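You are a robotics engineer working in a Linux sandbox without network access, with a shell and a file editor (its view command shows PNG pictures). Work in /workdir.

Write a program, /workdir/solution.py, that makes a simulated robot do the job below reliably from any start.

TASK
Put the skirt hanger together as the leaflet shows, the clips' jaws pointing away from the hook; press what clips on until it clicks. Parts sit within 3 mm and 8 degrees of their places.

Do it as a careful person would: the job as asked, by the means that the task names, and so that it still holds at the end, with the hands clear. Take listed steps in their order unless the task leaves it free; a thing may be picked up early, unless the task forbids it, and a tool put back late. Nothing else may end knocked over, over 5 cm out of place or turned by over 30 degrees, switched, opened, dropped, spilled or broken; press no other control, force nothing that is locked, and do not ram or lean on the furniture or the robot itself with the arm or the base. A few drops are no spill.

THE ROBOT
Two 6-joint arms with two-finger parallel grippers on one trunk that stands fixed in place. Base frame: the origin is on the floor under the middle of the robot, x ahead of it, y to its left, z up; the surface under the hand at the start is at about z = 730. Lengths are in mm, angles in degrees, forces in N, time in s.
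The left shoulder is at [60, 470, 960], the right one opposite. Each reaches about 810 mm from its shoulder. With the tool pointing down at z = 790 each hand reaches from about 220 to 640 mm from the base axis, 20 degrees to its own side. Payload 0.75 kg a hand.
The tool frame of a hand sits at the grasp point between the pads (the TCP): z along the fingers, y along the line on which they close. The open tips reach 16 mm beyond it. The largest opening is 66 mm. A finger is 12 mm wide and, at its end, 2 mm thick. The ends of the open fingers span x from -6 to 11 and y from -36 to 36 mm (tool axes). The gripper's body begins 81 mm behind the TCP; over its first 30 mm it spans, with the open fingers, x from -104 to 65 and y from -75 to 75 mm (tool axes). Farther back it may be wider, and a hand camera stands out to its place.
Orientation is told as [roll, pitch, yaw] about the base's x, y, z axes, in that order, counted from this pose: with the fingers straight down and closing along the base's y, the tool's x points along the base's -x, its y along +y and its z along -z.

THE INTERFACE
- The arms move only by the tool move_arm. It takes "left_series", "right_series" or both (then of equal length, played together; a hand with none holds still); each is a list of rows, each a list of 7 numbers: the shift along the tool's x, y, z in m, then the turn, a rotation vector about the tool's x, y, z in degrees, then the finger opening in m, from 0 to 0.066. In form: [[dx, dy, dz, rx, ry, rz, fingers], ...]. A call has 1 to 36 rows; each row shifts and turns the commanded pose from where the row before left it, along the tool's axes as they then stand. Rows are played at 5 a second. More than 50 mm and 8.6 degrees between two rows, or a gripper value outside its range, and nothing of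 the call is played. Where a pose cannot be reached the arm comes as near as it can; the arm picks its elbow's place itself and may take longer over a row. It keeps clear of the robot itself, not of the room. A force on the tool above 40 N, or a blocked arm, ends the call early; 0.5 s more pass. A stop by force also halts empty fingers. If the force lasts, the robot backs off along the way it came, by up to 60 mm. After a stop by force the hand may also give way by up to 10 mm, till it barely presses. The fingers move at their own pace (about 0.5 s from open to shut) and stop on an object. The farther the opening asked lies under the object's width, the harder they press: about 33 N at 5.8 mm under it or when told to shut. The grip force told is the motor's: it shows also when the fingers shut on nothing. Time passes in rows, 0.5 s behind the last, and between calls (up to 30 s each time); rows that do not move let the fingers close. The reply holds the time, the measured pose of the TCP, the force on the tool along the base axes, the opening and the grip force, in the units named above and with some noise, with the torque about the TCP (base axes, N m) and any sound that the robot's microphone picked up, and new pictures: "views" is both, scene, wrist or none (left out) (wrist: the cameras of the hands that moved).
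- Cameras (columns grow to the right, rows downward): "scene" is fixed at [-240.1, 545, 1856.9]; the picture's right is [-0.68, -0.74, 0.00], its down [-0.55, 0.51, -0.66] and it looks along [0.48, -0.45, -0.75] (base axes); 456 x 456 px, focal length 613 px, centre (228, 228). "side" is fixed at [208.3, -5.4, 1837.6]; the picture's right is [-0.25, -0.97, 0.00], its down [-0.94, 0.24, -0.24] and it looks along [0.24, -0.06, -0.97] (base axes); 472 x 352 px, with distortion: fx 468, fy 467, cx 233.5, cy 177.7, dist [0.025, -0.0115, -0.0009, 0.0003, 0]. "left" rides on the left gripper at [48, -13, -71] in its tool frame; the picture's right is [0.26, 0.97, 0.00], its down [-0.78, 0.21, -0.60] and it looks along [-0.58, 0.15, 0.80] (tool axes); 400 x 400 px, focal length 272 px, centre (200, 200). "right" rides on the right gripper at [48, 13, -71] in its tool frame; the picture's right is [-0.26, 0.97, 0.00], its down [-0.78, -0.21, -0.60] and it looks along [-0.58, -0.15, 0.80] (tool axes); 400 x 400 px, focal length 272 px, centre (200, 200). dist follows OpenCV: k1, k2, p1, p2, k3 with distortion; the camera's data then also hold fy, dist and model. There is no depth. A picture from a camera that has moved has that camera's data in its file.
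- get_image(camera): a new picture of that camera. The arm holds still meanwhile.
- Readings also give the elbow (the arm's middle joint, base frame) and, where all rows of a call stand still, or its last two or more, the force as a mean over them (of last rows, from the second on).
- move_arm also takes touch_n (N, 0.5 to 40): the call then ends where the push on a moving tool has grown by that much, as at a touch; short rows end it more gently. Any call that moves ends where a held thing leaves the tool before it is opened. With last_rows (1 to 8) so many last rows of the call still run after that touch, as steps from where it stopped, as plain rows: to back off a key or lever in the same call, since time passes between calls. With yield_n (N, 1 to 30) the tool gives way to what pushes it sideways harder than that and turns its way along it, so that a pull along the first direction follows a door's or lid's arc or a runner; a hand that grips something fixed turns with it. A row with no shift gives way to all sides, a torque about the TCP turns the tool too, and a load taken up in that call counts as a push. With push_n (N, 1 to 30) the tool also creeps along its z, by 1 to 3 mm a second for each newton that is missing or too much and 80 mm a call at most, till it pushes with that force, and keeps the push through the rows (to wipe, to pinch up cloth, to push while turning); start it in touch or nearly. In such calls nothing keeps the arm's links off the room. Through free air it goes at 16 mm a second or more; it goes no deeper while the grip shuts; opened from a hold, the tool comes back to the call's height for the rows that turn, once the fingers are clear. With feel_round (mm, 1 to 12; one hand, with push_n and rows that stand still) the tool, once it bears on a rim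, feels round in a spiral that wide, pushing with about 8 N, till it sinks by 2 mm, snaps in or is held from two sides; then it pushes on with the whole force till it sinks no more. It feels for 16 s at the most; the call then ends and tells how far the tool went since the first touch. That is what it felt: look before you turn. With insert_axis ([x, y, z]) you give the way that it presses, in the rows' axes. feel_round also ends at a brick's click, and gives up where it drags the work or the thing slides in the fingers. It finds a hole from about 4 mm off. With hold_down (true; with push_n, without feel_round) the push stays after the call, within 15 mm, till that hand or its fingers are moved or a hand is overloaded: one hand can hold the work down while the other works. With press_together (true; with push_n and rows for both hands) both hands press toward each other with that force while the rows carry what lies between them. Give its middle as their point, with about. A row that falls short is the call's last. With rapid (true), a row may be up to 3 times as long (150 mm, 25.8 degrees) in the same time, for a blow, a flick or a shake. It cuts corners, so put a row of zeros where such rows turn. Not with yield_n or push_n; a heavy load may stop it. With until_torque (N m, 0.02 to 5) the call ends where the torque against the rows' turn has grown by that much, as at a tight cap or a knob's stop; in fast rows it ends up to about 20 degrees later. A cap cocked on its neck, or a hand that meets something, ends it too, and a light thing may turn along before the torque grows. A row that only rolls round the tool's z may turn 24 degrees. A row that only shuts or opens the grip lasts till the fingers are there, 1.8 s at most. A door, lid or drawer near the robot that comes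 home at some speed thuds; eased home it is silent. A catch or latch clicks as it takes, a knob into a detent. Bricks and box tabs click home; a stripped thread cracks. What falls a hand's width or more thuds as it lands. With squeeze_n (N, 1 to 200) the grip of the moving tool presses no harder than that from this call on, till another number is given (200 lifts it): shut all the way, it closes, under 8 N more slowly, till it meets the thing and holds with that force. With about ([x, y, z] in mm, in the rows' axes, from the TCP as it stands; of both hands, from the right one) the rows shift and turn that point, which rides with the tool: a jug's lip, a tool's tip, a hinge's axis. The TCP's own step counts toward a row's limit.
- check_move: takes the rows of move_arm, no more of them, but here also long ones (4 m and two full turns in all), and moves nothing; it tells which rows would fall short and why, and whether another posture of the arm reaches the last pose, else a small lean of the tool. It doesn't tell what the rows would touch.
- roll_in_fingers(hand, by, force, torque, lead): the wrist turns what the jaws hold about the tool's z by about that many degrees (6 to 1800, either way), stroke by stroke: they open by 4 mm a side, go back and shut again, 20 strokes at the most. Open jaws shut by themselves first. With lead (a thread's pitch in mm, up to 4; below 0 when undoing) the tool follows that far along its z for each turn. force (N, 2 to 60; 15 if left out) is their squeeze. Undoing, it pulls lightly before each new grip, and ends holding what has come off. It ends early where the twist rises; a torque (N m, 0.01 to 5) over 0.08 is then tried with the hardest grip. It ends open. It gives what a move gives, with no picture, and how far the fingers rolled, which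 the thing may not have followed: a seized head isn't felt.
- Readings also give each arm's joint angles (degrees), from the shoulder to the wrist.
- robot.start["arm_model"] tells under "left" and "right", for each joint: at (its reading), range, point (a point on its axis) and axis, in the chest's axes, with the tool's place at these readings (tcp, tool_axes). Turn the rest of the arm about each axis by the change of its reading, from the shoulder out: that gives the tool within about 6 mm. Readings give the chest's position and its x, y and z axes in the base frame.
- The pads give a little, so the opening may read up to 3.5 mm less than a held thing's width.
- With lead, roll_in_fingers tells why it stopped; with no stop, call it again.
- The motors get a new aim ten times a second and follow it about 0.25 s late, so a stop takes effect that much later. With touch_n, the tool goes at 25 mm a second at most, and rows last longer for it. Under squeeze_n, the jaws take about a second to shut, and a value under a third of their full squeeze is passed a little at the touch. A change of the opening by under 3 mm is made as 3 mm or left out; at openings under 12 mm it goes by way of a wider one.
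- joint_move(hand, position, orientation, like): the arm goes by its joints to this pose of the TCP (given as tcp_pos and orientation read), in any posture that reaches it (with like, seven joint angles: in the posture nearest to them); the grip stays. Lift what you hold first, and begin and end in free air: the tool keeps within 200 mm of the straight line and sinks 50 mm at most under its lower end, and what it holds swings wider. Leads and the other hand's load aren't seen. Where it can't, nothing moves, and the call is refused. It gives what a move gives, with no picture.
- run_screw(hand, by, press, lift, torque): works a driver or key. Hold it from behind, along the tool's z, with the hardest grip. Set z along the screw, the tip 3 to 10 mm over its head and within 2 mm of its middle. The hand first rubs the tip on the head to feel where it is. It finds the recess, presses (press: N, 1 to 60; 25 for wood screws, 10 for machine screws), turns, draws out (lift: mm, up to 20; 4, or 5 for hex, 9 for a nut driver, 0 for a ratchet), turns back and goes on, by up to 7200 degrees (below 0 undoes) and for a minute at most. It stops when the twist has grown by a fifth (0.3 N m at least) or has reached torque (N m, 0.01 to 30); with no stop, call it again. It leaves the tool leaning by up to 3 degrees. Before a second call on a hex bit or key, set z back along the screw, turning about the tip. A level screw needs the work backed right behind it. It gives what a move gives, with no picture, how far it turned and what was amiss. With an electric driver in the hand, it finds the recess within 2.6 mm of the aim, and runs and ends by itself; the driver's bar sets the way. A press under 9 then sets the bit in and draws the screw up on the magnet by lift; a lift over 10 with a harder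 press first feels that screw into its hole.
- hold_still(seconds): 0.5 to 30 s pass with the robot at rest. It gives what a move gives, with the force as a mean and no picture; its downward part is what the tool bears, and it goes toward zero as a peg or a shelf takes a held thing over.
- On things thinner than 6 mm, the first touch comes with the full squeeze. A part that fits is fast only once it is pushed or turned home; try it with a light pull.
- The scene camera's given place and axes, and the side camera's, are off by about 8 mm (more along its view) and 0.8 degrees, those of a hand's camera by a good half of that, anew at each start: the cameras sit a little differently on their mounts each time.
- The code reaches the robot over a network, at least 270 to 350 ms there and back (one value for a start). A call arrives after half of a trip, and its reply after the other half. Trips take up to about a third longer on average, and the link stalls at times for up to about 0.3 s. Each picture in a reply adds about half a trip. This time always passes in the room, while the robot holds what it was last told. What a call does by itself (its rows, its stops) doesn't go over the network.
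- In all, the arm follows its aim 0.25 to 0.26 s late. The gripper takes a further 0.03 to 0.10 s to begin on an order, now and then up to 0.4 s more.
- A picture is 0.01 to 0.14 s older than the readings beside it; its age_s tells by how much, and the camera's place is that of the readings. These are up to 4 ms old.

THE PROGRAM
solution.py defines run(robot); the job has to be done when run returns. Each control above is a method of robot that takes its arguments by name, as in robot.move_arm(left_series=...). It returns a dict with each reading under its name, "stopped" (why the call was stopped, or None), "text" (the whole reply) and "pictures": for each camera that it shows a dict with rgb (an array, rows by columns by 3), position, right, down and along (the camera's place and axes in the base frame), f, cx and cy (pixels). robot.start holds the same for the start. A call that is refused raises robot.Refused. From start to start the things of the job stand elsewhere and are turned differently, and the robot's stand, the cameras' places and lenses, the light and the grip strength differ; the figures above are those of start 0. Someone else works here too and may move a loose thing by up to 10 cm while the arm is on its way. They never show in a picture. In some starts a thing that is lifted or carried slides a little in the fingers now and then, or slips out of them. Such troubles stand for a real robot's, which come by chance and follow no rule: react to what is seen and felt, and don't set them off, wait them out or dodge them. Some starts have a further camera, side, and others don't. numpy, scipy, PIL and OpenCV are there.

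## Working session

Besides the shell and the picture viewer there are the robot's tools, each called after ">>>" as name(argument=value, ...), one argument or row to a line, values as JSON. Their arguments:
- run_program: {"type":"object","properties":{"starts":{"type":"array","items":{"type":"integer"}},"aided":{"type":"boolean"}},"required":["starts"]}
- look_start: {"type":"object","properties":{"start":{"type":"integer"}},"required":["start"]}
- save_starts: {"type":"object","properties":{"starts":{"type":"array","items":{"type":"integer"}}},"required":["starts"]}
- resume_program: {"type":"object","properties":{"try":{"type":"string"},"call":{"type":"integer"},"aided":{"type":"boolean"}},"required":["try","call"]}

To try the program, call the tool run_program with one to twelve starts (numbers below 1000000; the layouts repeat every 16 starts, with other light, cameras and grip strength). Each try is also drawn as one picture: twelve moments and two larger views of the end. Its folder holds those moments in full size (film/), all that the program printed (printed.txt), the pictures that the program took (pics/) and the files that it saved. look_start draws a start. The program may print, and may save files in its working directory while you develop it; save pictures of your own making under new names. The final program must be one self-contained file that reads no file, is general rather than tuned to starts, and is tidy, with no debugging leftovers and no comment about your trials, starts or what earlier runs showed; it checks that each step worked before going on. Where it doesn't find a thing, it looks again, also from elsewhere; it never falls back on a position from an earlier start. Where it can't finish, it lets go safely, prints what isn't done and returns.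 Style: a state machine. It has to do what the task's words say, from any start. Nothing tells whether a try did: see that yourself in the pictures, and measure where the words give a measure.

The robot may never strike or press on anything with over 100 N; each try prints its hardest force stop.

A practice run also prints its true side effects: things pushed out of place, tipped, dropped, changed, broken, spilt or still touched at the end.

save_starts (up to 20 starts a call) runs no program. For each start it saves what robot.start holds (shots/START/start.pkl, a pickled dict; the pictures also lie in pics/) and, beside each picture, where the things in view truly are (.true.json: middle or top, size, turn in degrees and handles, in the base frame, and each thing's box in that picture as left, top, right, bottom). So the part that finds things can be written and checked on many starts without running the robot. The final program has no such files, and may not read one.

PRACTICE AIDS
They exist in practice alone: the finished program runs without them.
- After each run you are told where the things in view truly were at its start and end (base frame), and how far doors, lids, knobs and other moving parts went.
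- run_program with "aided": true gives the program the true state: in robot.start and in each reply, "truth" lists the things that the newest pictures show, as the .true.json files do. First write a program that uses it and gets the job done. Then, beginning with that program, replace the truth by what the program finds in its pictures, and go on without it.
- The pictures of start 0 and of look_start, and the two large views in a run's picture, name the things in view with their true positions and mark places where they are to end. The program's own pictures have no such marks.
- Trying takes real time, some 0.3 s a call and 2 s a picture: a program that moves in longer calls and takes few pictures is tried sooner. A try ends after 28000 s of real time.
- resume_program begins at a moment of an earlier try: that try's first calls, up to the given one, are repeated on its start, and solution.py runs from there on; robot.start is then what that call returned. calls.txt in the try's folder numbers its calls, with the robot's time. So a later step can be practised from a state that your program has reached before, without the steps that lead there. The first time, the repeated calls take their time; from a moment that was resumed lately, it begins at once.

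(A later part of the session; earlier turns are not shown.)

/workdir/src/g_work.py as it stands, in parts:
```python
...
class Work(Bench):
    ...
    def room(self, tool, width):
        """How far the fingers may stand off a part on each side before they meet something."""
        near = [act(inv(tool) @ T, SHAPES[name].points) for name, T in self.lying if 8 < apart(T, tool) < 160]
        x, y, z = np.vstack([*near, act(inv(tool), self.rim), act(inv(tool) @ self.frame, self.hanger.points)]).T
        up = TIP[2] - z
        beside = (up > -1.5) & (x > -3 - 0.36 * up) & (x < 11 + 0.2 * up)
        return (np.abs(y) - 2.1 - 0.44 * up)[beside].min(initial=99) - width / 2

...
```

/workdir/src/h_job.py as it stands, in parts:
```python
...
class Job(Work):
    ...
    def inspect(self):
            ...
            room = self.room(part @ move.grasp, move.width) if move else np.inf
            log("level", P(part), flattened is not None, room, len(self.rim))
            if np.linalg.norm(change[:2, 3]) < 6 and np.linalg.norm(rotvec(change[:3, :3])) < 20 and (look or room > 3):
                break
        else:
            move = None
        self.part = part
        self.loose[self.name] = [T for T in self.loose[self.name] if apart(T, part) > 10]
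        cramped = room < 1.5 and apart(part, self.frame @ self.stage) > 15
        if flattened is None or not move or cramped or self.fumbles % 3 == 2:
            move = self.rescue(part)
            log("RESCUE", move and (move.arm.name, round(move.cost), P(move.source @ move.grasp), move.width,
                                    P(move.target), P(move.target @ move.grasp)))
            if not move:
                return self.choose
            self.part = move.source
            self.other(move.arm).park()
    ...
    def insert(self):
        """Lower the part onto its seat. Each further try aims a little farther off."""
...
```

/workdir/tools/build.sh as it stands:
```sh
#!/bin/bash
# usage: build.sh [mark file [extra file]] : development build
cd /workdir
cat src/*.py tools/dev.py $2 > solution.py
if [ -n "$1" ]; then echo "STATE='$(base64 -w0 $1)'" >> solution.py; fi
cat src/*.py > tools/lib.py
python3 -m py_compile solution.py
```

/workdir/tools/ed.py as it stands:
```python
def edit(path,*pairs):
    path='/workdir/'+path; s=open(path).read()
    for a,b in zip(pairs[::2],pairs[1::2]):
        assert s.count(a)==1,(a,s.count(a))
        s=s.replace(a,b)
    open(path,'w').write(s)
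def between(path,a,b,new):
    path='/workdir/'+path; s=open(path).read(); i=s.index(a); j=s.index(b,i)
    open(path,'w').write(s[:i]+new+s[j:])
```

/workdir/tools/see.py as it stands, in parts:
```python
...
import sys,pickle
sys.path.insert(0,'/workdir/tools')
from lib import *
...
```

View /workdir/v/m.png

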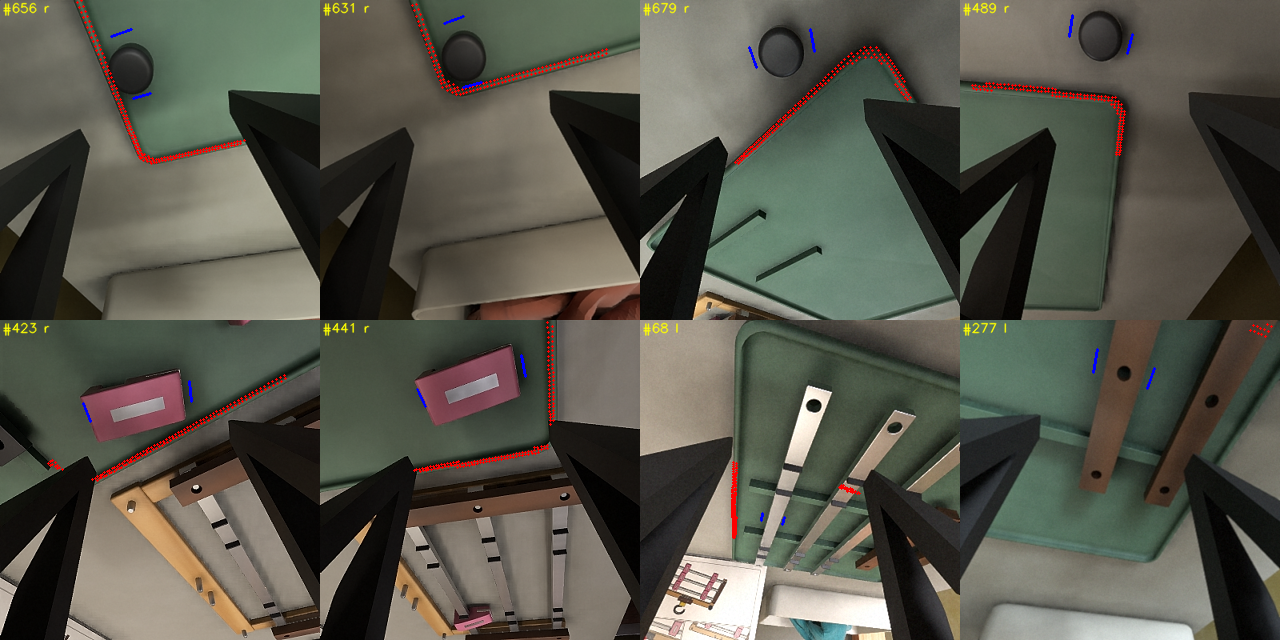

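```bash
cd /workdir && python3 - <<'E'
import sys
sys.path.insert(0,'/workdir/tools')
from ed import *
edit('src/g_work.py','(up > -1.5)','(up > -1)')
edit('src/h_job.py','cramped = room < 1.5','cramped = room < 3')
E
tools/build.sh && rm -rf /tmp/src_035 && cp -r src /tmp/src_035
```

```text
(no output)
```

>>> run_program(
  starts=[128,130,131,133,134,135,136,138,139,141],
)

```text
start 128: the program ran to its end; ended at 2972 s after 1450 calls; force stops 2, the hardest at 40 N; side effects: none; picture: runs/035_start128/film.png
truly, at the start (base frame, mm): hanger frame middle [410.0, -50.0, 741.0], turned -90.0 degrees; clip bar middle [450.0, 180.0, 748.0], turned 0.0 degrees; clip bar middle [450.0, 223.0, 748.0], turned 0.0 degrees; clip bar middle [450.0, 266.0, 748.0], turned 0.0 degrees; side strip middle [450.0, 310.0, 747.0], turned -90.0 degrees; side strip middle [450.0, 356.0, 747.0], turned -90.0 degrees; skirt clip middle [335.0, -321.0, 745.0], turned -86.0 degrees; skirt clip middle [335.0, -394.0, 745.0], turned -95.0 degrees; skirt clip middle [335.0, -470.0, 745.0], turned -88.0 degrees; skirt clip middle [413.0, -321.0, 745.0], turned -86.0 degrees; skirt clip middle [413.0, -394.0, 745.0], turned -95.0 degrees; skirt clip middle [413.0, -470.0, 745.0], turned -88.0 degrees; hanger hook middle [534.0, -340.0, 746.0], turned -90.0 degrees; head plate middle [472.0, -455.0, 739.0], turned -90.0 degrees; size marker middle [523.0, -455.0, 743.0], turned -90.0 degrees; corner cap middle [575.0, -425.0, 742.0], turned 0.0 degrees
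truly, at the end (base frame, mm): hanger frame middle [405.0, -49.0, 741.0], turned -88.0 degrees; clip bar middle [441.0, -48.0, 743.0], turned -88.0 degrees; clip bar middle [381.0, -50.0, 743.0], turned -88.0 degrees; clip bar middle [321.0, -51.0, 743.0], turned -88.0 degrees; side strip middle [385.0, -185.0, 749.0], turned 91.0 degrees; side strip middle [377.0, 85.0, 749.0], turned -88.0 degrees; skirt clip middle [429.0, 26.0, 743.0], turned -89.0 degrees; skirt clip middle [309.0, 23.0, 743.0], turned -88.0 degrees; skirt clip middle [313.0, -127.0, 743.0], turned -88.0 degrees; skirt clip middle [373.0, -125.0, 743.0], turned -88.0 degrees; skirt clip middle [433.0, -123.0, 743.0], turned -89.0 degrees; skirt clip middle [369.0, 25.0, 743.0], turned -89.0 degrees; hanger hook middle [535.0, -45.0, 742.0], turned -87.0 degrees; head plate middle [491.0, -47.0, 751.0], turned -88.0 degrees; size marker middle [519.0, -46.0, 744.0], turned 91.0 degrees; corner cap middle [558.0, -128.0, 737.0], turned 112.0 degrees
Not done: cap, cap

start 130: the program ran to its end; ended at 1291 s after 554 calls; force stops 0; side effects: none; picture: runs/035_start130/film.png
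truly, at the start (base frame, mm): hanger frame middle [418.0, -64.0, 741.0], turned -132.0 degrees; clip bar middle [450.0, 180.0, 748.0], turned 0.0 degrees; clip bar middle [450.0, 223.0, 748.0], turned 0.0 degrees; clip bar middle [450.0, 266.0, 748.0], turned 0.0 degrees; side strip middle [450.0, 310.0, 747.0], turned -90.0 degrees; side strip middle [450.0, 356.0, 747.0], turned -90.0 degrees; skirt clip middle [335.0, -321.0, 745.0], turned -86.0 degrees; skirt clip middle [335.0, -394.0, 745.0], turned -95.0 degrees; skirt clip middle [335.0, -470.0, 745.0], turned -88.0 degrees; skirt clip middle [413.0, -321.0, 745.0], turned -86.0 degrees; skirt clip middle [408.0, -394.0, 745.0], turned -27.0 degrees; skirt clip middle [413.0, -470.0, 745.0], turned -88.0 degrees; hanger hook middle [534.0, -340.0, 746.0], turned -90.0 degrees; head plate middle [472.0, -455.0, 739.0], turned -90.0 degrees; size marker middle [523.0, -455.0, 743.0], turned -90.0 degrees; corner cap middle [563.0, -462.0, 742.0], turned -109.0 degrees
truly, at the end (base frame, mm): hanger frame middle [381.0, -81.0, 741.0], turned -88.0 degrees; clip bar middle [416.0, -80.0, 743.0], turned -88.0 degrees; clip bar middle [356.0, -82.0, 743.0], turned -88.0 degrees; clip bar middle [296.0, -85.0, 743.0], turned -88.0 degrees; side strip middle [362.0, -217.0, 749.0], turned -87.0 degrees; side strip middle [351.0, 52.0, 749.0], turned -87.0 degrees; skirt clip middle [403.0, -5.0, 743.0], turned -87.0 degrees; skirt clip middle [409.0, -155.0, 743.0], turned -88.0 degrees; skirt clip middle [343.0, -8.0, 743.0], turned -88.0 degrees; skirt clip middle [349.0, -158.0, 743.0], turned -88.0 degrees; skirt clip middle [283.0, -10.0, 743.0], turned -89.0 degrees; skirt clip middle [289.0, -160.0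, 743.0], turned -88.0 degrees; hanger hook middle [511.0, -76.0, 742.0], turned -88.0 degrees; head plate middle [466.0, -78.0, 751.0], turned -88.0 degrees; size marker middle [494.0, -77.0, 744.0], turned -88.0 degrees; corner cap middle [461.0, 57.0, 745.0], turned -78.0 degrees
The hanger is assembled.

start 131: the program ran to its end; ended at 1165 s after 513 calls; force stops 0; side effects: none; picture: runs/035_start131/film.png
truly, at the start (base frame, mm): hanger frame middle [399.0, -101.0, 741.0], turned -87.0 degrees; clip bar middle [450.0, 180.0, 748.0], turned 0.0 degrees; clip bar middle [450.0, 223.0, 748.0], turned 0.0 degrees; clip bar middle [450.0, 266.0, 748.0], turned 0.0 degrees; side strip middle [450.0, 310.0, 747.0], turned -90.0 degrees; side strip middle [450.0, 356.0, 747.0], turned -90.0 degrees; skirt clip middle [335.0, -321.0, 745.0], turned -86.0 degrees; skirt clip middle [335.0, -394.0, 745.0], turned -95.0 degrees; skirt clip middle [335.0, -470.0, 745.0], turned -88.0 degrees; skirt clip middle [413.0, -321.0, 745.0], turned -86.0 degrees; skirt clip middle [413.0, -394.0, 745.0], turned -95.0 degrees; skirt clip middle [413.0, -470.0, 745.0], turned -88.0 degrees; hanger hook middle [534.0, -340.0, 746.0], turned -90.0 degrees; head plate middle [472.0, -455.0, 739.0], turned -90.0 degrees; size marker middle [523.0, -455.0, 743.0], turned -90.0 degrees; corner cap middle [575.0, -425.0, 742.0], turned 0.0 degrees
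truly, at the end (base frame, mm): hanger frame middle [396.0, -72.0, 741.0], turned -88.0 degrees; clip bar middle [431.0, -71.0, 743.0], turned -88.0 degrees; clip bar middle [371.0, -73.0, 743.0], turned -88.0 degrees; clip bar middle [311.0, -75.0, 743.0], turned -88.0 degrees; side strip middle [375.0, -208.0, 749.0], turned 92.0 degrees; side strip middle [367.0, 62.0, 749.0], turned -88.0 degrees; skirt clip middle [419.0, 4.0, 743.0], turned -89.0 degrees; skirt clip middle [359.0, 2.0, 743.0], turned -88.0 degrees; skirt clip middle [299.0, 0.0, 743.0], turned -88.0 degrees; skirt clip middle [423.0, -146.0, 743.0], turned -89.0 degrees; skirt clip middle [363.0, -148.0, 743.0], turned -89.0 degrees; skirt clip middle [304.0, -150.0, 743.0], turned -89.0 degrees; hanger hook middle [526.0, -68.0, 742.0], turned -88.0 degrees; head plate middle [481.0, -70.0, 751.0], turned 92.0 degrees; size marker middle [509.0, -69.0, 744.0], turned 91.0 degrees; corner cap middle [477.0, 65.0, 745.0], turned 92.0 degrees
The hanger is assembled.

start 133: the program ran to its end; ended at 1251 s after 549 calls; force stops 0; side effects: none; picture: runs/035_start133/film.png
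truly, at the start (base frame, mm): hanger frame middle [443.0, -58.0, 741.0], turned -34.0 degrees; clip bar middle [450.0, 180.0, 748.0], turned 0.0 degrees; clip bar middle [450.0, 223.0, 748.0], turned 0.0 degrees; clip bar middle [450.0, 266.0, 748.0], turned 0.0 degrees; side strip middle [450.0, 310.0, 747.0], turned -90.0 degrees; side strip middle [450.0, 356.0, 747.0], turned -90.0 degrees; skirt clip middle [331.0, -322.0, 745.0], turned -86.0 degrees; skirt clip middle [330.0, -395.0, 745.0], turned -95.0 degrees; skirt clip middle [329.0, -472.0, 745.0], turned -88.0 degrees; skirt clip middle [409.0, -322.0, 745.0], turned -86.0 degrees; skirt clip middle [408.0, -396.0, 745.0], turned -95.0 degrees; skirt clip middle [407.0, -472.0, 745.0], turned -88.0 degrees; hanger hook middle [530.0, -343.0, 746.0], turned -90.0 degrees; head plate middle [466.0, -457.0, 739.0], turned -90.0 degrees; size marker middle [517.0, -458.0, 743.0], turned -90.0 degrees; corner cap middle [570.0, -428.0, 742.0], turned 0.0 degrees
truly, at the end (base frame, mm): hanger frame middle [382.0, -81.0, 741.0], turned -91.0 degrees; clip bar middle [418.0, -81.0, 743.0], turned -91.0 degrees; clip bar middle [358.0, -81.0, 743.0], turned -91.0 degrees; clip bar middle [298.0, -81.0, 743.0], turned -91.0 degrees; side strip middle [356.0, -216.0, 749.0], turned 89.0 degrees; side strip middle [359.0, 54.0, 749.0], turned -90.0 degrees; skirt clip middle [408.0, -7.0, 743.0], turned -90.0 degrees; skirt clip middle [407.0, -156.0, 743.0], turned -91.0 degrees; skirt clip middle [347.0, -156.0, 743.0], turned -91.0 degrees; skirt clip middle [287.0, -155.0, 743.0], turned -91.0 degrees; skirt clip middle [348.0, -6.0, 743.0], turned -91.0 degrees; skirt clip middle [288.0, -5.0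, 743.0], turned -90.0 degrees; hanger hook middle [512.0, -84.0, 742.0], turned -92.0 degrees; head plate middle [467.0, -82.0, 751.0], turned 90.0 degrees; size marker middle [495.0, -83.0, 744.0], turned 89.0 degrees; corner cap middle [469.0, 53.0, 745.0], turned 30.0 degrees
The hanger is assembled.

start 134: the program ran to its end; ended at 1183 s after 516 calls; force stops 0; side effects: none; picture: runs/035_start134/film.png
truly, at the start (base frame, mm): hanger frame middle [353.0, -116.0, 741.0], turned -81.0 degrees; clip bar middle [400.0, 130.0, 748.0], turned 0.0 degrees; clip bar middle [400.0, 173.0, 748.0], turned 0.0 degrees; clip bar middle [400.0, 216.0, 748.0], turned 0.0 degrees; side strip middle [400.0, 260.0, 747.0], turned -90.0 degrees; side strip middle [400.0, 306.0, 747.0], turned -90.0 degrees; skirt clip middle [285.0, -371.0, 745.0], turned -86.0 degrees; skirt clip middle [285.0, -444.0, 745.0], turned -95.0 degrees; skirt clip middle [285.0, -520.0, 745.0], turned -88.0 degrees; skirt clip middle [365.0, -385.0, 745.0], turned 135.0 degrees; skirt clip middle [363.0, -444.0, 745.0], turned -95.0 degrees; skirt clip middle [363.0, -520.0, 745.0], turned -88.0 degrees; hanger hook middle [484.0, -390.0, 746.0], turned -90.0 degrees; head plate middle [422.0, -505.0, 739.0], turned -90.0 degrees; size marker middle [473.0, -505.0, 743.0], turned -90.0 degrees; corner cap middle [525.0, -475.0, 742.0], turned 0.0 degrees
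truly, at the end (base frame, mm): hanger frame middle [384.0, -96.0, 741.0], turned -92.0 degrees; clip bar middle [419.0, -97.0, 743.0], turned -91.0 degrees; clip bar middle [360.0, -95.0, 743.0], turned -91.0 degrees; clip bar middle [300.0, -94.0, 743.0], turned -92.0 degrees; side strip middle [356.0, -230.0, 749.0], turned -92.0 degrees; side strip middle [363.0, 39.0, 749.0], turned -91.0 degrees; skirt clip middle [412.0, -22.0, 743.0], turned -92.0 degrees; skirt clip middle [287.0, -168.0, 743.0], turned -92.0 degrees; skirt clip middle [347.0, -170.0, 743.0], turned -91.0 degrees; skirt clip middle [292.0, -19.0, 743.0], turned -92.0 degrees; skirt clip middle [407.0, -172.0, 743.0], turned -92.0 degrees; skirt clip middle [352.0, -20.0, 743.0], turned -91.0 degrees; hanger hook middle [514.0, -100.0, 742.0], turned -92.0 degrees; head plate middle [469.0, -99.0, 751.0], turned 88.0 degrees; size marker middle [497.0, -100.0, 744.0], turned 89.0 degrees; corner cap middle [473.0, 36.0, 745.0], turned 28.0 degrees
The hanger is assembled.

start 135: the program ran to its end; ended at 1330 s after 572 calls; force stops 0; side effects: none; picture: runs/035_start135/film.png
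truly, at the start (base frame, mm): hanger frame middle [511.0, -78.0, 741.0], turned 97.0 degrees; clip bar middle [450.0, 180.0, 748.0], turned 0.0 degrees; clip bar middle [450.0, 223.0, 748.0], turned 0.0 degrees; clip bar middle [450.0, 266.0, 748.0], turned 0.0 degrees; side strip middle [450.0, 310.0, 747.0], turned -90.0 degrees; side strip middle [450.0, 356.0, 747.0], turned -90.0 degrees; skirt clip middle [335.0, -321.0, 745.0], turned -86.0 degrees; skirt clip middle [335.0, -394.0, 745.0], turned -95.0 degrees; skirt clip middle [335.0, -470.0, 745.0], turned -88.0 degrees; skirt clip middle [411.0, -322.0, 745.0], turned 108.0 degrees; skirt clip middle [411.0, -412.0, 745.0], turned -83.0 degrees; skirt clip middle [413.0, -470.0, 745.0], turned -88.0 degrees; hanger hook middle [534.0, -340.0, 746.0], turned -90.0 degrees; head plate middle [472.0, -455.0, 739.0], turned -90.0 degrees; size marker middle [523.0, -455.0, 743.0], turned -90.0 degrees; corner cap middle [637.0, -506.0, 737.0], turned 12.0 degrees
truly, at the end (base frame, mm): hanger frame middle [393.0, -71.0, 741.0], turned -90.0 degrees; clip bar middle [428.0, -72.0, 743.0], turned -90.0 degrees; clip bar middle [368.0, -71.0, 743.0], turned -90.0 degrees; clip bar middle [308.0, -71.0, 743.0], turned -90.0 degrees; side strip middle [367.0, -206.0, 749.0], turned -90.0 degrees; side strip middle [369.0, 64.0, 749.0], turned -90.0 degrees; skirt clip middle [419.0, 3.0, 743.0], turned -90.0 degrees; skirt clip middle [418.0, -146.0, 743.0], turned -91.0 degrees; skirt clip middle [359.0, 4.0, 743.0], turned -91.0 degrees; skirt clip middle [358.0, -146.0, 743.0], turned -91.0 degrees; skirt clip middle [299.0, 4.0, 743.0], turned -90.0 degrees; skirt clip middle [298.0, -145.0, 743.0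], turned -92.0 degrees; hanger hook middle [523.0, -71.0, 742.0], turned -89.0 degrees; head plate middle [478.0, -72.0, 751.0], turned -90.0 degrees; size marker middle [506.0, -71.0, 744.0], turned -90.0 degrees; corner cap middle [477.0, -207.0, 745.0], turned -160.0 degrees
The hanger is assembled.

start 136: the program ran to its end; ended at 1369 s after 567 calls; force stops 0; side effects: none; picture: runs/035_start136/film.png
truly, at the start (base frame, mm): hanger frame middle [399.0, -151.0, 741.0], turned 169.0 degrees; clip bar middle [400.0, 80.0, 748.0], turned 0.0 degrees; clip bar middle [400.0, 123.0, 748.0], turned 0.0 degrees; clip bar middle [400.0, 166.0, 748.0], turned 0.0 degrees; side strip middle [400.0, 210.0, 747.0], turned -90.0 degrees; side strip middle [400.0, 256.0, 747.0], turned -90.0 degrees; skirt clip middle [285.0, -421.0, 745.0], turned -86.0 degrees; skirt clip middle [285.0, -494.0, 745.0], turned -95.0 degrees; skirt clip middle [285.0, -570.0, 745.0], turned -88.0 degrees; skirt clip middle [359.0, -435.0, 745.0], turned 12.0 degrees; skirt clip middle [363.0, -494.0, 745.0], turned -95.0 degrees; skirt clip middle [363.0, -570.0, 745.0], turned -88.0 degrees; hanger hook middle [484.0, -440.0, 746.0], turned -90.0 degrees; head plate middle [422.0, -555.0, 739.0], turned -90.0 degrees; size marker middle [473.0, -555.0, 743.0], turned -90.0 degrees; corner cap middle [525.0, -525.0, 742.0], turned 0.0 degrees
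truly, at the end (base frame, mm): hanger frame middle [382.0, -108.0, 741.0], turned -91.0 degrees; clip bar middle [418.0, -108.0, 743.0], turned -91.0 degrees; clip bar middle [358.0, -107.0, 743.0], turned -91.0 degrees; clip bar middle [298.0, -106.0, 743.0], turned -91.0 degrees; side strip middle [356.0, -243.0, 749.0], turned -91.0 degrees; side strip middle [360.0, 27.0, 749.0], turned -90.0 degrees; skirt clip middle [409.0, -33.0, 743.0], turned -91.0 degrees; skirt clip middle [289.0, -32.0, 743.0], turned -91.0 degrees; skirt clip middle [287.0, -182.0, 743.0], turned -90.0 degrees; skirt clip middle [347.0, -183.0, 743.0], turned -90.0 degrees; skirt clip middle [407.0, -183.0, 743.0], turned -91.0 degrees; skirt clip middle [349.0, -33.0, 743.0], turned -90.0 degrees; hanger hook middle [512.0, -110.0, 742.0], turned -91.0 degrees; head plate middle [468.0, -109.0, 751.0], turned 89.0 degrees; size marker middle [496.0, -109.0, 744.0], turned -90.0 degrees; corner cap middle [469.0, 26.0, 745.0], turned 29.0 degrees
The hanger is assembled.

start 138: the program ran to its end; ended at 1493 s after 641 calls; force stops 0; side effects: none; picture: runs/035_start138/film.png
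truly, at the start (base frame, mm): hanger frame middle [390.0, -46.0, 741.0], turned -40.0 degrees; clip bar middle [400.0, 180.0, 748.0], turned 0.0 degrees; clip bar middle [400.0, 223.0, 748.0], turned 0.0 degrees; clip bar middle [400.0, 266.0, 748.0], turned 0.0 degrees; side strip middle [400.0, 310.0, 747.0], turned -90.0 degrees; side strip middle [400.0, 356.0, 747.0], turned -90.0 degrees; skirt clip middle [284.0, -324.0, 745.0], turned -86.0 degrees; skirt clip middle [283.0, -397.0, 745.0], turned -95.0 degrees; skirt clip middle [283.0, -474.0, 745.0], turned -88.0 degrees; skirt clip middle [362.0, -325.0, 745.0], turned -86.0 degrees; skirt clip middle [361.0, -398.0, 745.0], turned -95.0 degrees; skirt clip middle [361.0, -474.0, 745.0], turned -88.0 degrees; hanger hook middle [483.0, -345.0, 746.0], turned -90.0 degrees; head plate middle [420.0, -459.0, 739.0], turned -90.0 degrees; size marker middle [471.0, -460.0, 743.0], turned -90.0 degrees; corner cap middle [523.0, -430.0, 742.0], turned 0.0 degrees
truly, at the end (base frame, mm): hanger frame middle [390.0, -81.0, 741.0], turned -93.0 degrees; clip bar middle [426.0, -82.0, 743.0], turned -93.0 degrees; clip bar middle [366.0, -79.0, 743.0], turned 87.0 degrees; clip bar middle [306.0, -77.0, 743.0], turned -93.0 degrees; side strip middle [359.0, -215.0, 749.0], turned 87.0 degrees; side strip middle [371.0, 55.0, 749.0], turned -93.0 degrees; skirt clip middle [352.0, -154.0, 743.0], turned -93.0 degrees; skirt clip middle [299.0, -2.0, 743.0], turned -93.0 degrees; skirt clip middle [292.0, -151.0, 743.0], turned -93.0 degrees; skirt clip middle [419.0, -7.0, 743.0], turned -92.0 degrees; skirt clip middle [412.0, -157.0, 743.0], turned -93.0 degrees; skirt clip middle [359.0, -4.0,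 743.0], turned -92.0 degrees; hanger hook middle [520.0, -87.0, 742.0], turned -93.0 degrees; head plate middle [475.0, -85.0, 751.0], turned 87.0 degrees; size marker middle [503.0, -86.0, 744.0], turned 87.0 degrees; corner cap middle [481.0, 50.0, 745.0], turned 89.0 degrees
The hanger is assembled.

start 139: the program ran to its end; ended at 1922 s after 824 calls; force stops 1, the hardest at 40 N; side effects: none; picture: runs/035_start139/film.png
truly, at the start (base frame, mm): hanger frame middle [437.0, -6.0, 741.0], turned -174.0 degrees; clip bar middle [450.0, 180.0, 748.0], turned 0.0 degrees; clip bar middle [450.0, 223.0, 748.0], turned 0.0 degrees; clip bar middle [450.0, 266.0, 748.0], turned 0.0 degrees; side strip middle [450.0, 310.0, 747.0], turned -90.0 degrees; side strip middle [450.0, 356.0, 747.0], turned -90.0 degrees; skirt clip middle [335.0, -321.0, 745.0], turned -86.0 degrees; skirt clip middle [335.0, -394.0, 745.0], turned -95.0 degrees; skirt clip middle [335.0, -470.0, 745.0], turned -88.0 degrees; skirt clip middle [413.0, -321.0, 745.0], turned -86.0 degrees; skirt clip middle [430.0, -377.0, 745.0], turned 118.0 degrees; skirt clip middle [413.0, -470.0, 745.0], turned -88.0 degrees; hanger hook middle [534.0, -340.0, 746.0], turned -90.0 degrees; head plate middle [472.0, -455.0, 739.0], turned -90.0 degrees; size marker middle [523.0, -455.0, 743.0], turned -90.0 degrees; corner cap middle [575.0, -425.0, 742.0], turned 0.0 degrees
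truly, at the end (base frame, mm): hanger frame middle [403.0, -104.0, 741.0], turned -94.0 degrees; clip bar middle [439.0, -106.0, 743.0], turned 86.0 degrees; clip bar middle [379.0, -103.0, 743.0], turned 87.0 degrees; clip bar middle [319.0, -99.0, 743.0], turned 86.0 degrees; side strip middle [370.0, -237.0, 749.0], turned 87.0 degrees; side strip middle [388.0, 9.0, 748.0], turned -93.0 degrees; skirt clip middle [335.0, -321.0, 745.0], turned -86.0 degrees; skirt clip middle [335.0, -394.0, 745.0], turned -95.0 degrees; skirt clip middle [335.0, -470.0, 745.0], turned -88.0 degrees; skirt clip middle [413.0, -321.0, 745.0], turned -86.0 degrees; skirt clip middle [430.0, -377.0, 745.0], turned 118.0 degrees; skirt clip middle [413.0, -470.0, 745.0], turned -88.0 degrees; hanger hook middle [534.0, -340.0, 746.0], turned -90.0 degrees; head plate middle [472.0, -455.0, 739.0], turned -90.0 degrees; size marker middle [523.0, -455.0, 743.0], turned -90.0 degrees; corner cap middle [575.0, -425.0, 742.0], turned 0.0 degrees
Not done: strip, clip, clip, clip, clip, clip, clip, hook, plate, marker, cap, cap

start 141: the program ran to its end; ended at 2084 s after 899 calls; force stops 0; side effects: none; picture: runs/035_start141/film.png
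truly, at the start (base frame, mm): hanger frame middle [457.0, -85.0, 741.0], turned -13.0 degrees; clip bar middle [450.0, 180.0, 748.0], turned 0.0 degrees; clip bar middle [450.0, 223.0, 748.0], turned 0.0 degrees; clip bar middle [450.0, 266.0, 748.0], turned 0.0 degrees; side strip middle [450.0, 310.0, 747.0], turned -90.0 degrees; side strip middle [450.0, 356.0, 747.0], turned -90.0 degrees; skirt clip middle [340.0, -318.0, 745.0], turned -89.0 degrees; skirt clip middle [337.0, -391.0, 745.0], turned -98.0 degrees; skirt clip middle [333.0, -467.0, 745.0], turned -91.0 degrees; skirt clip middle [405.0, -336.0, 745.0], turned -144.0 degrees; skirt clip middle [415.0, -395.0, 745.0], turned -98.0 degrees; skirt clip middle [411.0, -471.0, 745.0], turned -91.0 degrees; hanger hook middle [539.0, -346.0, 746.0], turned -93.0 degrees; head plate middle [471.0, -458.0, 739.0], turned -93.0 degrees; size marker middle [522.0, -461.0, 743.0], turned -93.0 degrees; corner cap middle [590.0, -427.0, 742.0], turned -13.0 degrees
truly, at the end (base frame, mm): hanger frame middle [437.0, -33.0, 741.0], turned -91.0 degrees; clip bar middle [473.0, -34.0, 743.0], turned -91.0 degrees; clip bar middle [413.0, -32.0, 743.0], turned -91.0 degrees; clip bar middle [353.0, -32.0, 743.0], turned -91.0 degrees; side strip middle [420.0, -203.0, 734.0], turned 90.0 degrees; side strip middle [450.0, 356.0, 747.0], turned -90.0 degrees; skirt clip middle [333.0, -317.0, 745.0], turned -92.0 degrees; skirt clip middle [337.0, -391.0, 745.0], turned -98.0 degrees; skirt clip middle [333.0, -467.0, 745.0], turned -91.0 degrees; skirt clip middle [405.0, -336.0, 745.0], turned -144.0 degrees; skirt clip middle [415.0, -395.0, 745.0], turned -98.0 degrees; skirt clip middle [411.0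, -471.0, 745.0], turned -91.0 degrees; hanger hook middle [539.0, -346.0, 746.0], turned -93.0 degrees; head plate middle [471.0, -458.0, 739.0], turned -93.0 degrees; size marker middle [522.0, -461.0, 743.0], turned -93.0 degrees; corner cap middle [590.0, -427.0, 742.0], turned -13.0 degrees
Not done: strip, strip, clip, clip, clip, clip, clip, clip, hook, plate, marker, cap, cap
```

```bash
cd /workdir && python3 tools/sum.py 035 | sed 's/^035_start//' | cut -c1-520; awk '/MARK 4 /,0' runs/035_start139/out.txt | grep -Ev "STATE|level|see frame" | cut -c1-125 | sed -n 8,42p
```

```text
128 re:79[SETBA@48 ff] 1:56[t1] 2:121[t9] 3:57[t1] 4:40 5:21 6:24 7:23 8:22 9:28[t1] 10:21 11:21 12:36[t2] 13:194[STOP@623 SETBA@624 aside t1] 14:150[aside t2] || RESCU@895 RESCU@910 STOP@925 SETBA@926 s RESCU@932 RESCU@945 RESCU@961 RESCU@976 RESCU@995 RESCU@1009 RESCU@1025 RESCU@1038 RESCU@1055 RESCU@1072 RESCU@1086 RESCU@1100 RESCU@1116 RESCU@1131 RESCU@1150 RESCU@1168 RESCU@1182 RESCU@1199 RESCU@1217 RESCU@1237 RESCU@1256 RESCU@1271 RESCU@1293 RESCU@1311 RESCU@1326 RESCU@1339 RESCU@1361 RESCU@1384 RESCU@1400 RE
130 re:83[ff] 1:41 2:38 3:39 4:35 5:20 6:25 7:18 8:22 9:28 10:21 11:23 12:28[t1] 13:36[t2] 14:36[t2] 15:25 16:35[SETBA@529 s] ||  #554 END 16 t= 1291.1 cpu 43
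131 re:61 1:45 2:42 3:40 4:51[t1] 5:26[t1] 6:19 7:18 8:21 9:17 10:20 11:16 12:34[t3] 13:23 14:22 15:34[t1] 16:23 ||  #513 END 16 t= 1165.1 cpu 38
133 re:60 1:38 2:39 3:121[aside] 4:32 5:21 6:19 7:17 8:21 9:20 10:23 11:16 12:17 13:31[t1] 14:21 15:17 16:35[t1] ||  #549 END 16 t= 1250.5 cpu 41
134 re:60 1:59[t2] 2:39 3:36 4:39 5:32[t1] 6:23 7:19 8:20 9:22 10:19 11:18 12:22 13:20 14:45[t2] 15:24 16:18 ||  #516 END 16 t= 1182.7 cpu 37
135 re:65 1:43[t1] 2:45[t1] 3:78[t4] 4:56[SETBA@258 s] 5:38[t3] 6:23 7:23 8:20 9:24 10:22 11:18 12:21 13:26 14:27[t1] 15:19 16:23 ||  #572 END 16 t= 1329.5 cpu 47
136 re:71 1:54[t1] 2:53[t2] 3:40 4:36 5:40[t2] 6:21 7:17 8:20 9:17 10:32[SETBA@371 s SETBA@377 s] 11:24 12:24[t1] 13:39[ff t1] 14:23 15:33[t1] 16:22 ||  #567 END 16 t= 1369.0 cpu 48
138 re:72 1:47[t1] 2:176[aside STOP@236 SETBA@237 DROPP@238 s STOP@251 SETBA@252 DROPP@253 s RESCU@260] 3:22 4:38 5:31[t1] 6:19 7:20 8:21 9:17 10:17 11:21 12:20 13:21 14:37[t2] 15:26[t1] 16:35[RESCU@607] ||  #641 END 16 t= 1492.8 cpu 50
139 re:87[STOP@63 SETBA@64 ff] 1:105[SETBA@98 s SETBA@114 s RESCU@122 t4] 2:76[SETBA@204 s SETBA@219 s RESCU@227] 3:144[SETBA@280 s SETBA@293 s RESCU@301 t8] 4:60[ff t1] || aside SETBA@572 s SETBA@588 s RESCU@596 SETBA@605 s SETBA@625 s*2 SETBA@651 s*2 RESCU@668 SETBA@679 s*2 RESCU@693 SETBA@703 s*2 RESCU@719 SETBA@730 s*2 RESCU@744 SETBA@756 s*2 RESCU@772 SETBA@801 s SETBA@814 s #824 END 4 t= 1921.8 cpu 66
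141 re:66 1:85[STOP@94 SETBA@95 DROPP@96 s RESCU@102 t1] 2:201[aside t7] 3:34[t1] || STOP@424 SETBA@425 DROPP@426 s RESCU@435 RESCU@455 RESCU@472 RESCU@486 RESCU@501 RESCU@514 RESCU@529 RESCU@548 RESCU@562 RESCU@575 RESCU@591 RESCU@604 RESCU@620 RESCU@641 RESCU@656 RESCU@670 RESCU@692 RESCU@706 RESCU@724 RESCU@740 RESCU@755 RESCU@769 RESCU@788 RESCU@802 RESCU@820 SETBA@828 s SETBA@834 s RESCU@844 #899 END 3 t= 2083.8 cpu 57
#481 appears [ 0.18 -0.26 -0.42 -0.17  0.24 -0.16] 0.83
#483 held 0.86 212.5 [-0.41  0.03  0.3  -0.01 -0.    0.01] 16.7
#485 hover [ 0.35 -0.02 11.07 -0.02 -0.2   0.12] 
#486 probe [-2.51 -3.51  8.82 -0.65  0.58  0.03] [-4.3  4.8 10.2]
#488 held 0.91 212.87 [-0.04 -0.   -0.02 -0.02 -0.02  0.03] 16.7
#494 hover [-0.8   0.04 11.65 -0.11  0.25 -0.  ] 
#495 probe [-2.89 -2.43  8.99 -0.62  0.64  0.11] [-3.2  7.2 11.3]
#497 held 0.87 212.8 [-0.07 -0.01 -0.03  0.02  0.01  0.02] 16.7
#502 hover [-0.08 -0.54 10.55 -0.1   0.07 -0.22] 
#503 probe [-0.96 -1.32  9.   -0.51  0.26 -0.41] [-5.4  7.8 11. ]
#505 held 0.89 215.22 [-0.41  0.    0.21 -0.01  0.13  0.02] 16.7
#510 hover [-0.95  0.16 11.54  0.02 -0.04  0.05] 
#511 probe [-3.04 -1.58  8.91 -0.18  0.14  0.35] [-5.   6.7 11.9]
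#513 held 0.87 212.28 [-0.4  -0.01  0.16 -0.    0.15  0.01] 16.7
#520 hover [ 2.7   1.95  9.18  0.32 -0.31  0.05] 
#521 probe [-1.49 -1.17  8.92 -0.19  0.27  0.15] [-5.8  8.8  8.6]
#523 held 0.9 212.36 [-0.41  0.    0.19 -0.02  0.14  0.02] 16.7
#527 hover [ 0.33 -0.03 10.81 -0.07  0.    0.01] 
#528 probe [-1.51 -0.79  8.79 -0.28  0.29  0.02] [-4.5  8.  10.6]
#530 held 0.89 212.34 [-0.41  0.    0.2  -0.02  0.14  0.02] 16.7
#537 hover [-0.83 -3.85 10.68 -0.06  0.13  0.12] 
#538 probe [-1.24 -3.81  9.07 -0.17  0.22  0.03] [-3.3  5.7 10.9]
#540 held 0.87 213.11 [-0.03  0.09  0.3  -0.05 -0.2   0.15] 16.7
#542 hover [-0.67 -1.06 11.17 -0.07 -0.06 -0.33] 
#543 probe [-2.   -2.82  8.86 -0.28  0.33 -0.12] [-3.9  4.1 11.3]
#545 held 0.9 212.94 [-0.04 -0.   -0.04 -0.01 -0.01  0.05] 16.7
#547 hover [-0.56 -0.38 10.26 -0.06 -0.17 -0.06] 
#548 probe [-2.23 -1.81  8.96 -0.17  0.22  0.04] [-3.3  4.1 12.2]
#551 held 0.89 212.27 [-0.41  0.    0.2  -0.02  0.13  0.03] 16.7
#555 hover [ 0.41  1.04 12.78  0.05 -0.07  0.04] 
#556 probe [-1.3  -1.12  9.04 -0.37  0.43 -0.24] [-5.7  7.   9.2]
#558 held 0.87 215.33 [-0.4   0.03  0.27 -0.    0.03  0.06] 16.7
#561 laid [ 3.39  1.17  8.4   0.33 -0.67 -0.06]
#563 move left 2.12 (378.1 22.5 743.3 y87.7 t0.0) (-0.0 -3.8 18.2 y0.0 t180.0) True
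#564 inspect 0.94 172.76 (375.4 20.0 744.1 y87.4 t0.2) 
```

```bash
cd /workdir; ls; wc -l src/*.py; cat tools/show.sh; ls runs | tail -15
```

```text
__pycache__
exp
pics
runs
shots
solution.py
src
start0
tools
v
  102 src/a_geom.py
  111 src/b_shapes.py
  107 src/c_parts.py
  255 src/d_vision.py
  328 src/e_arm.py
  247 src/f_bench.py
  307 src/g_work.py
  434 src/h_job.py
 1891 total
show () 
{ 
    awk -v a=$2 -v b=$3 '{n=substr($1,2)+0} n>=a && n<=b' runs/$1/out.txt | grep -Ev "STATE|^#[0-9]+ (level|see frame|hover|press|appears|held) " | cut -c1-${W:-185};
    echo
}
033_start124
033_start125
033_start126
033_start127
034_start123
035_start128
035_start130
035_start131
035_start133
035_start134
035_start135
035_start136
035_start138
035_start139
035_start141
```

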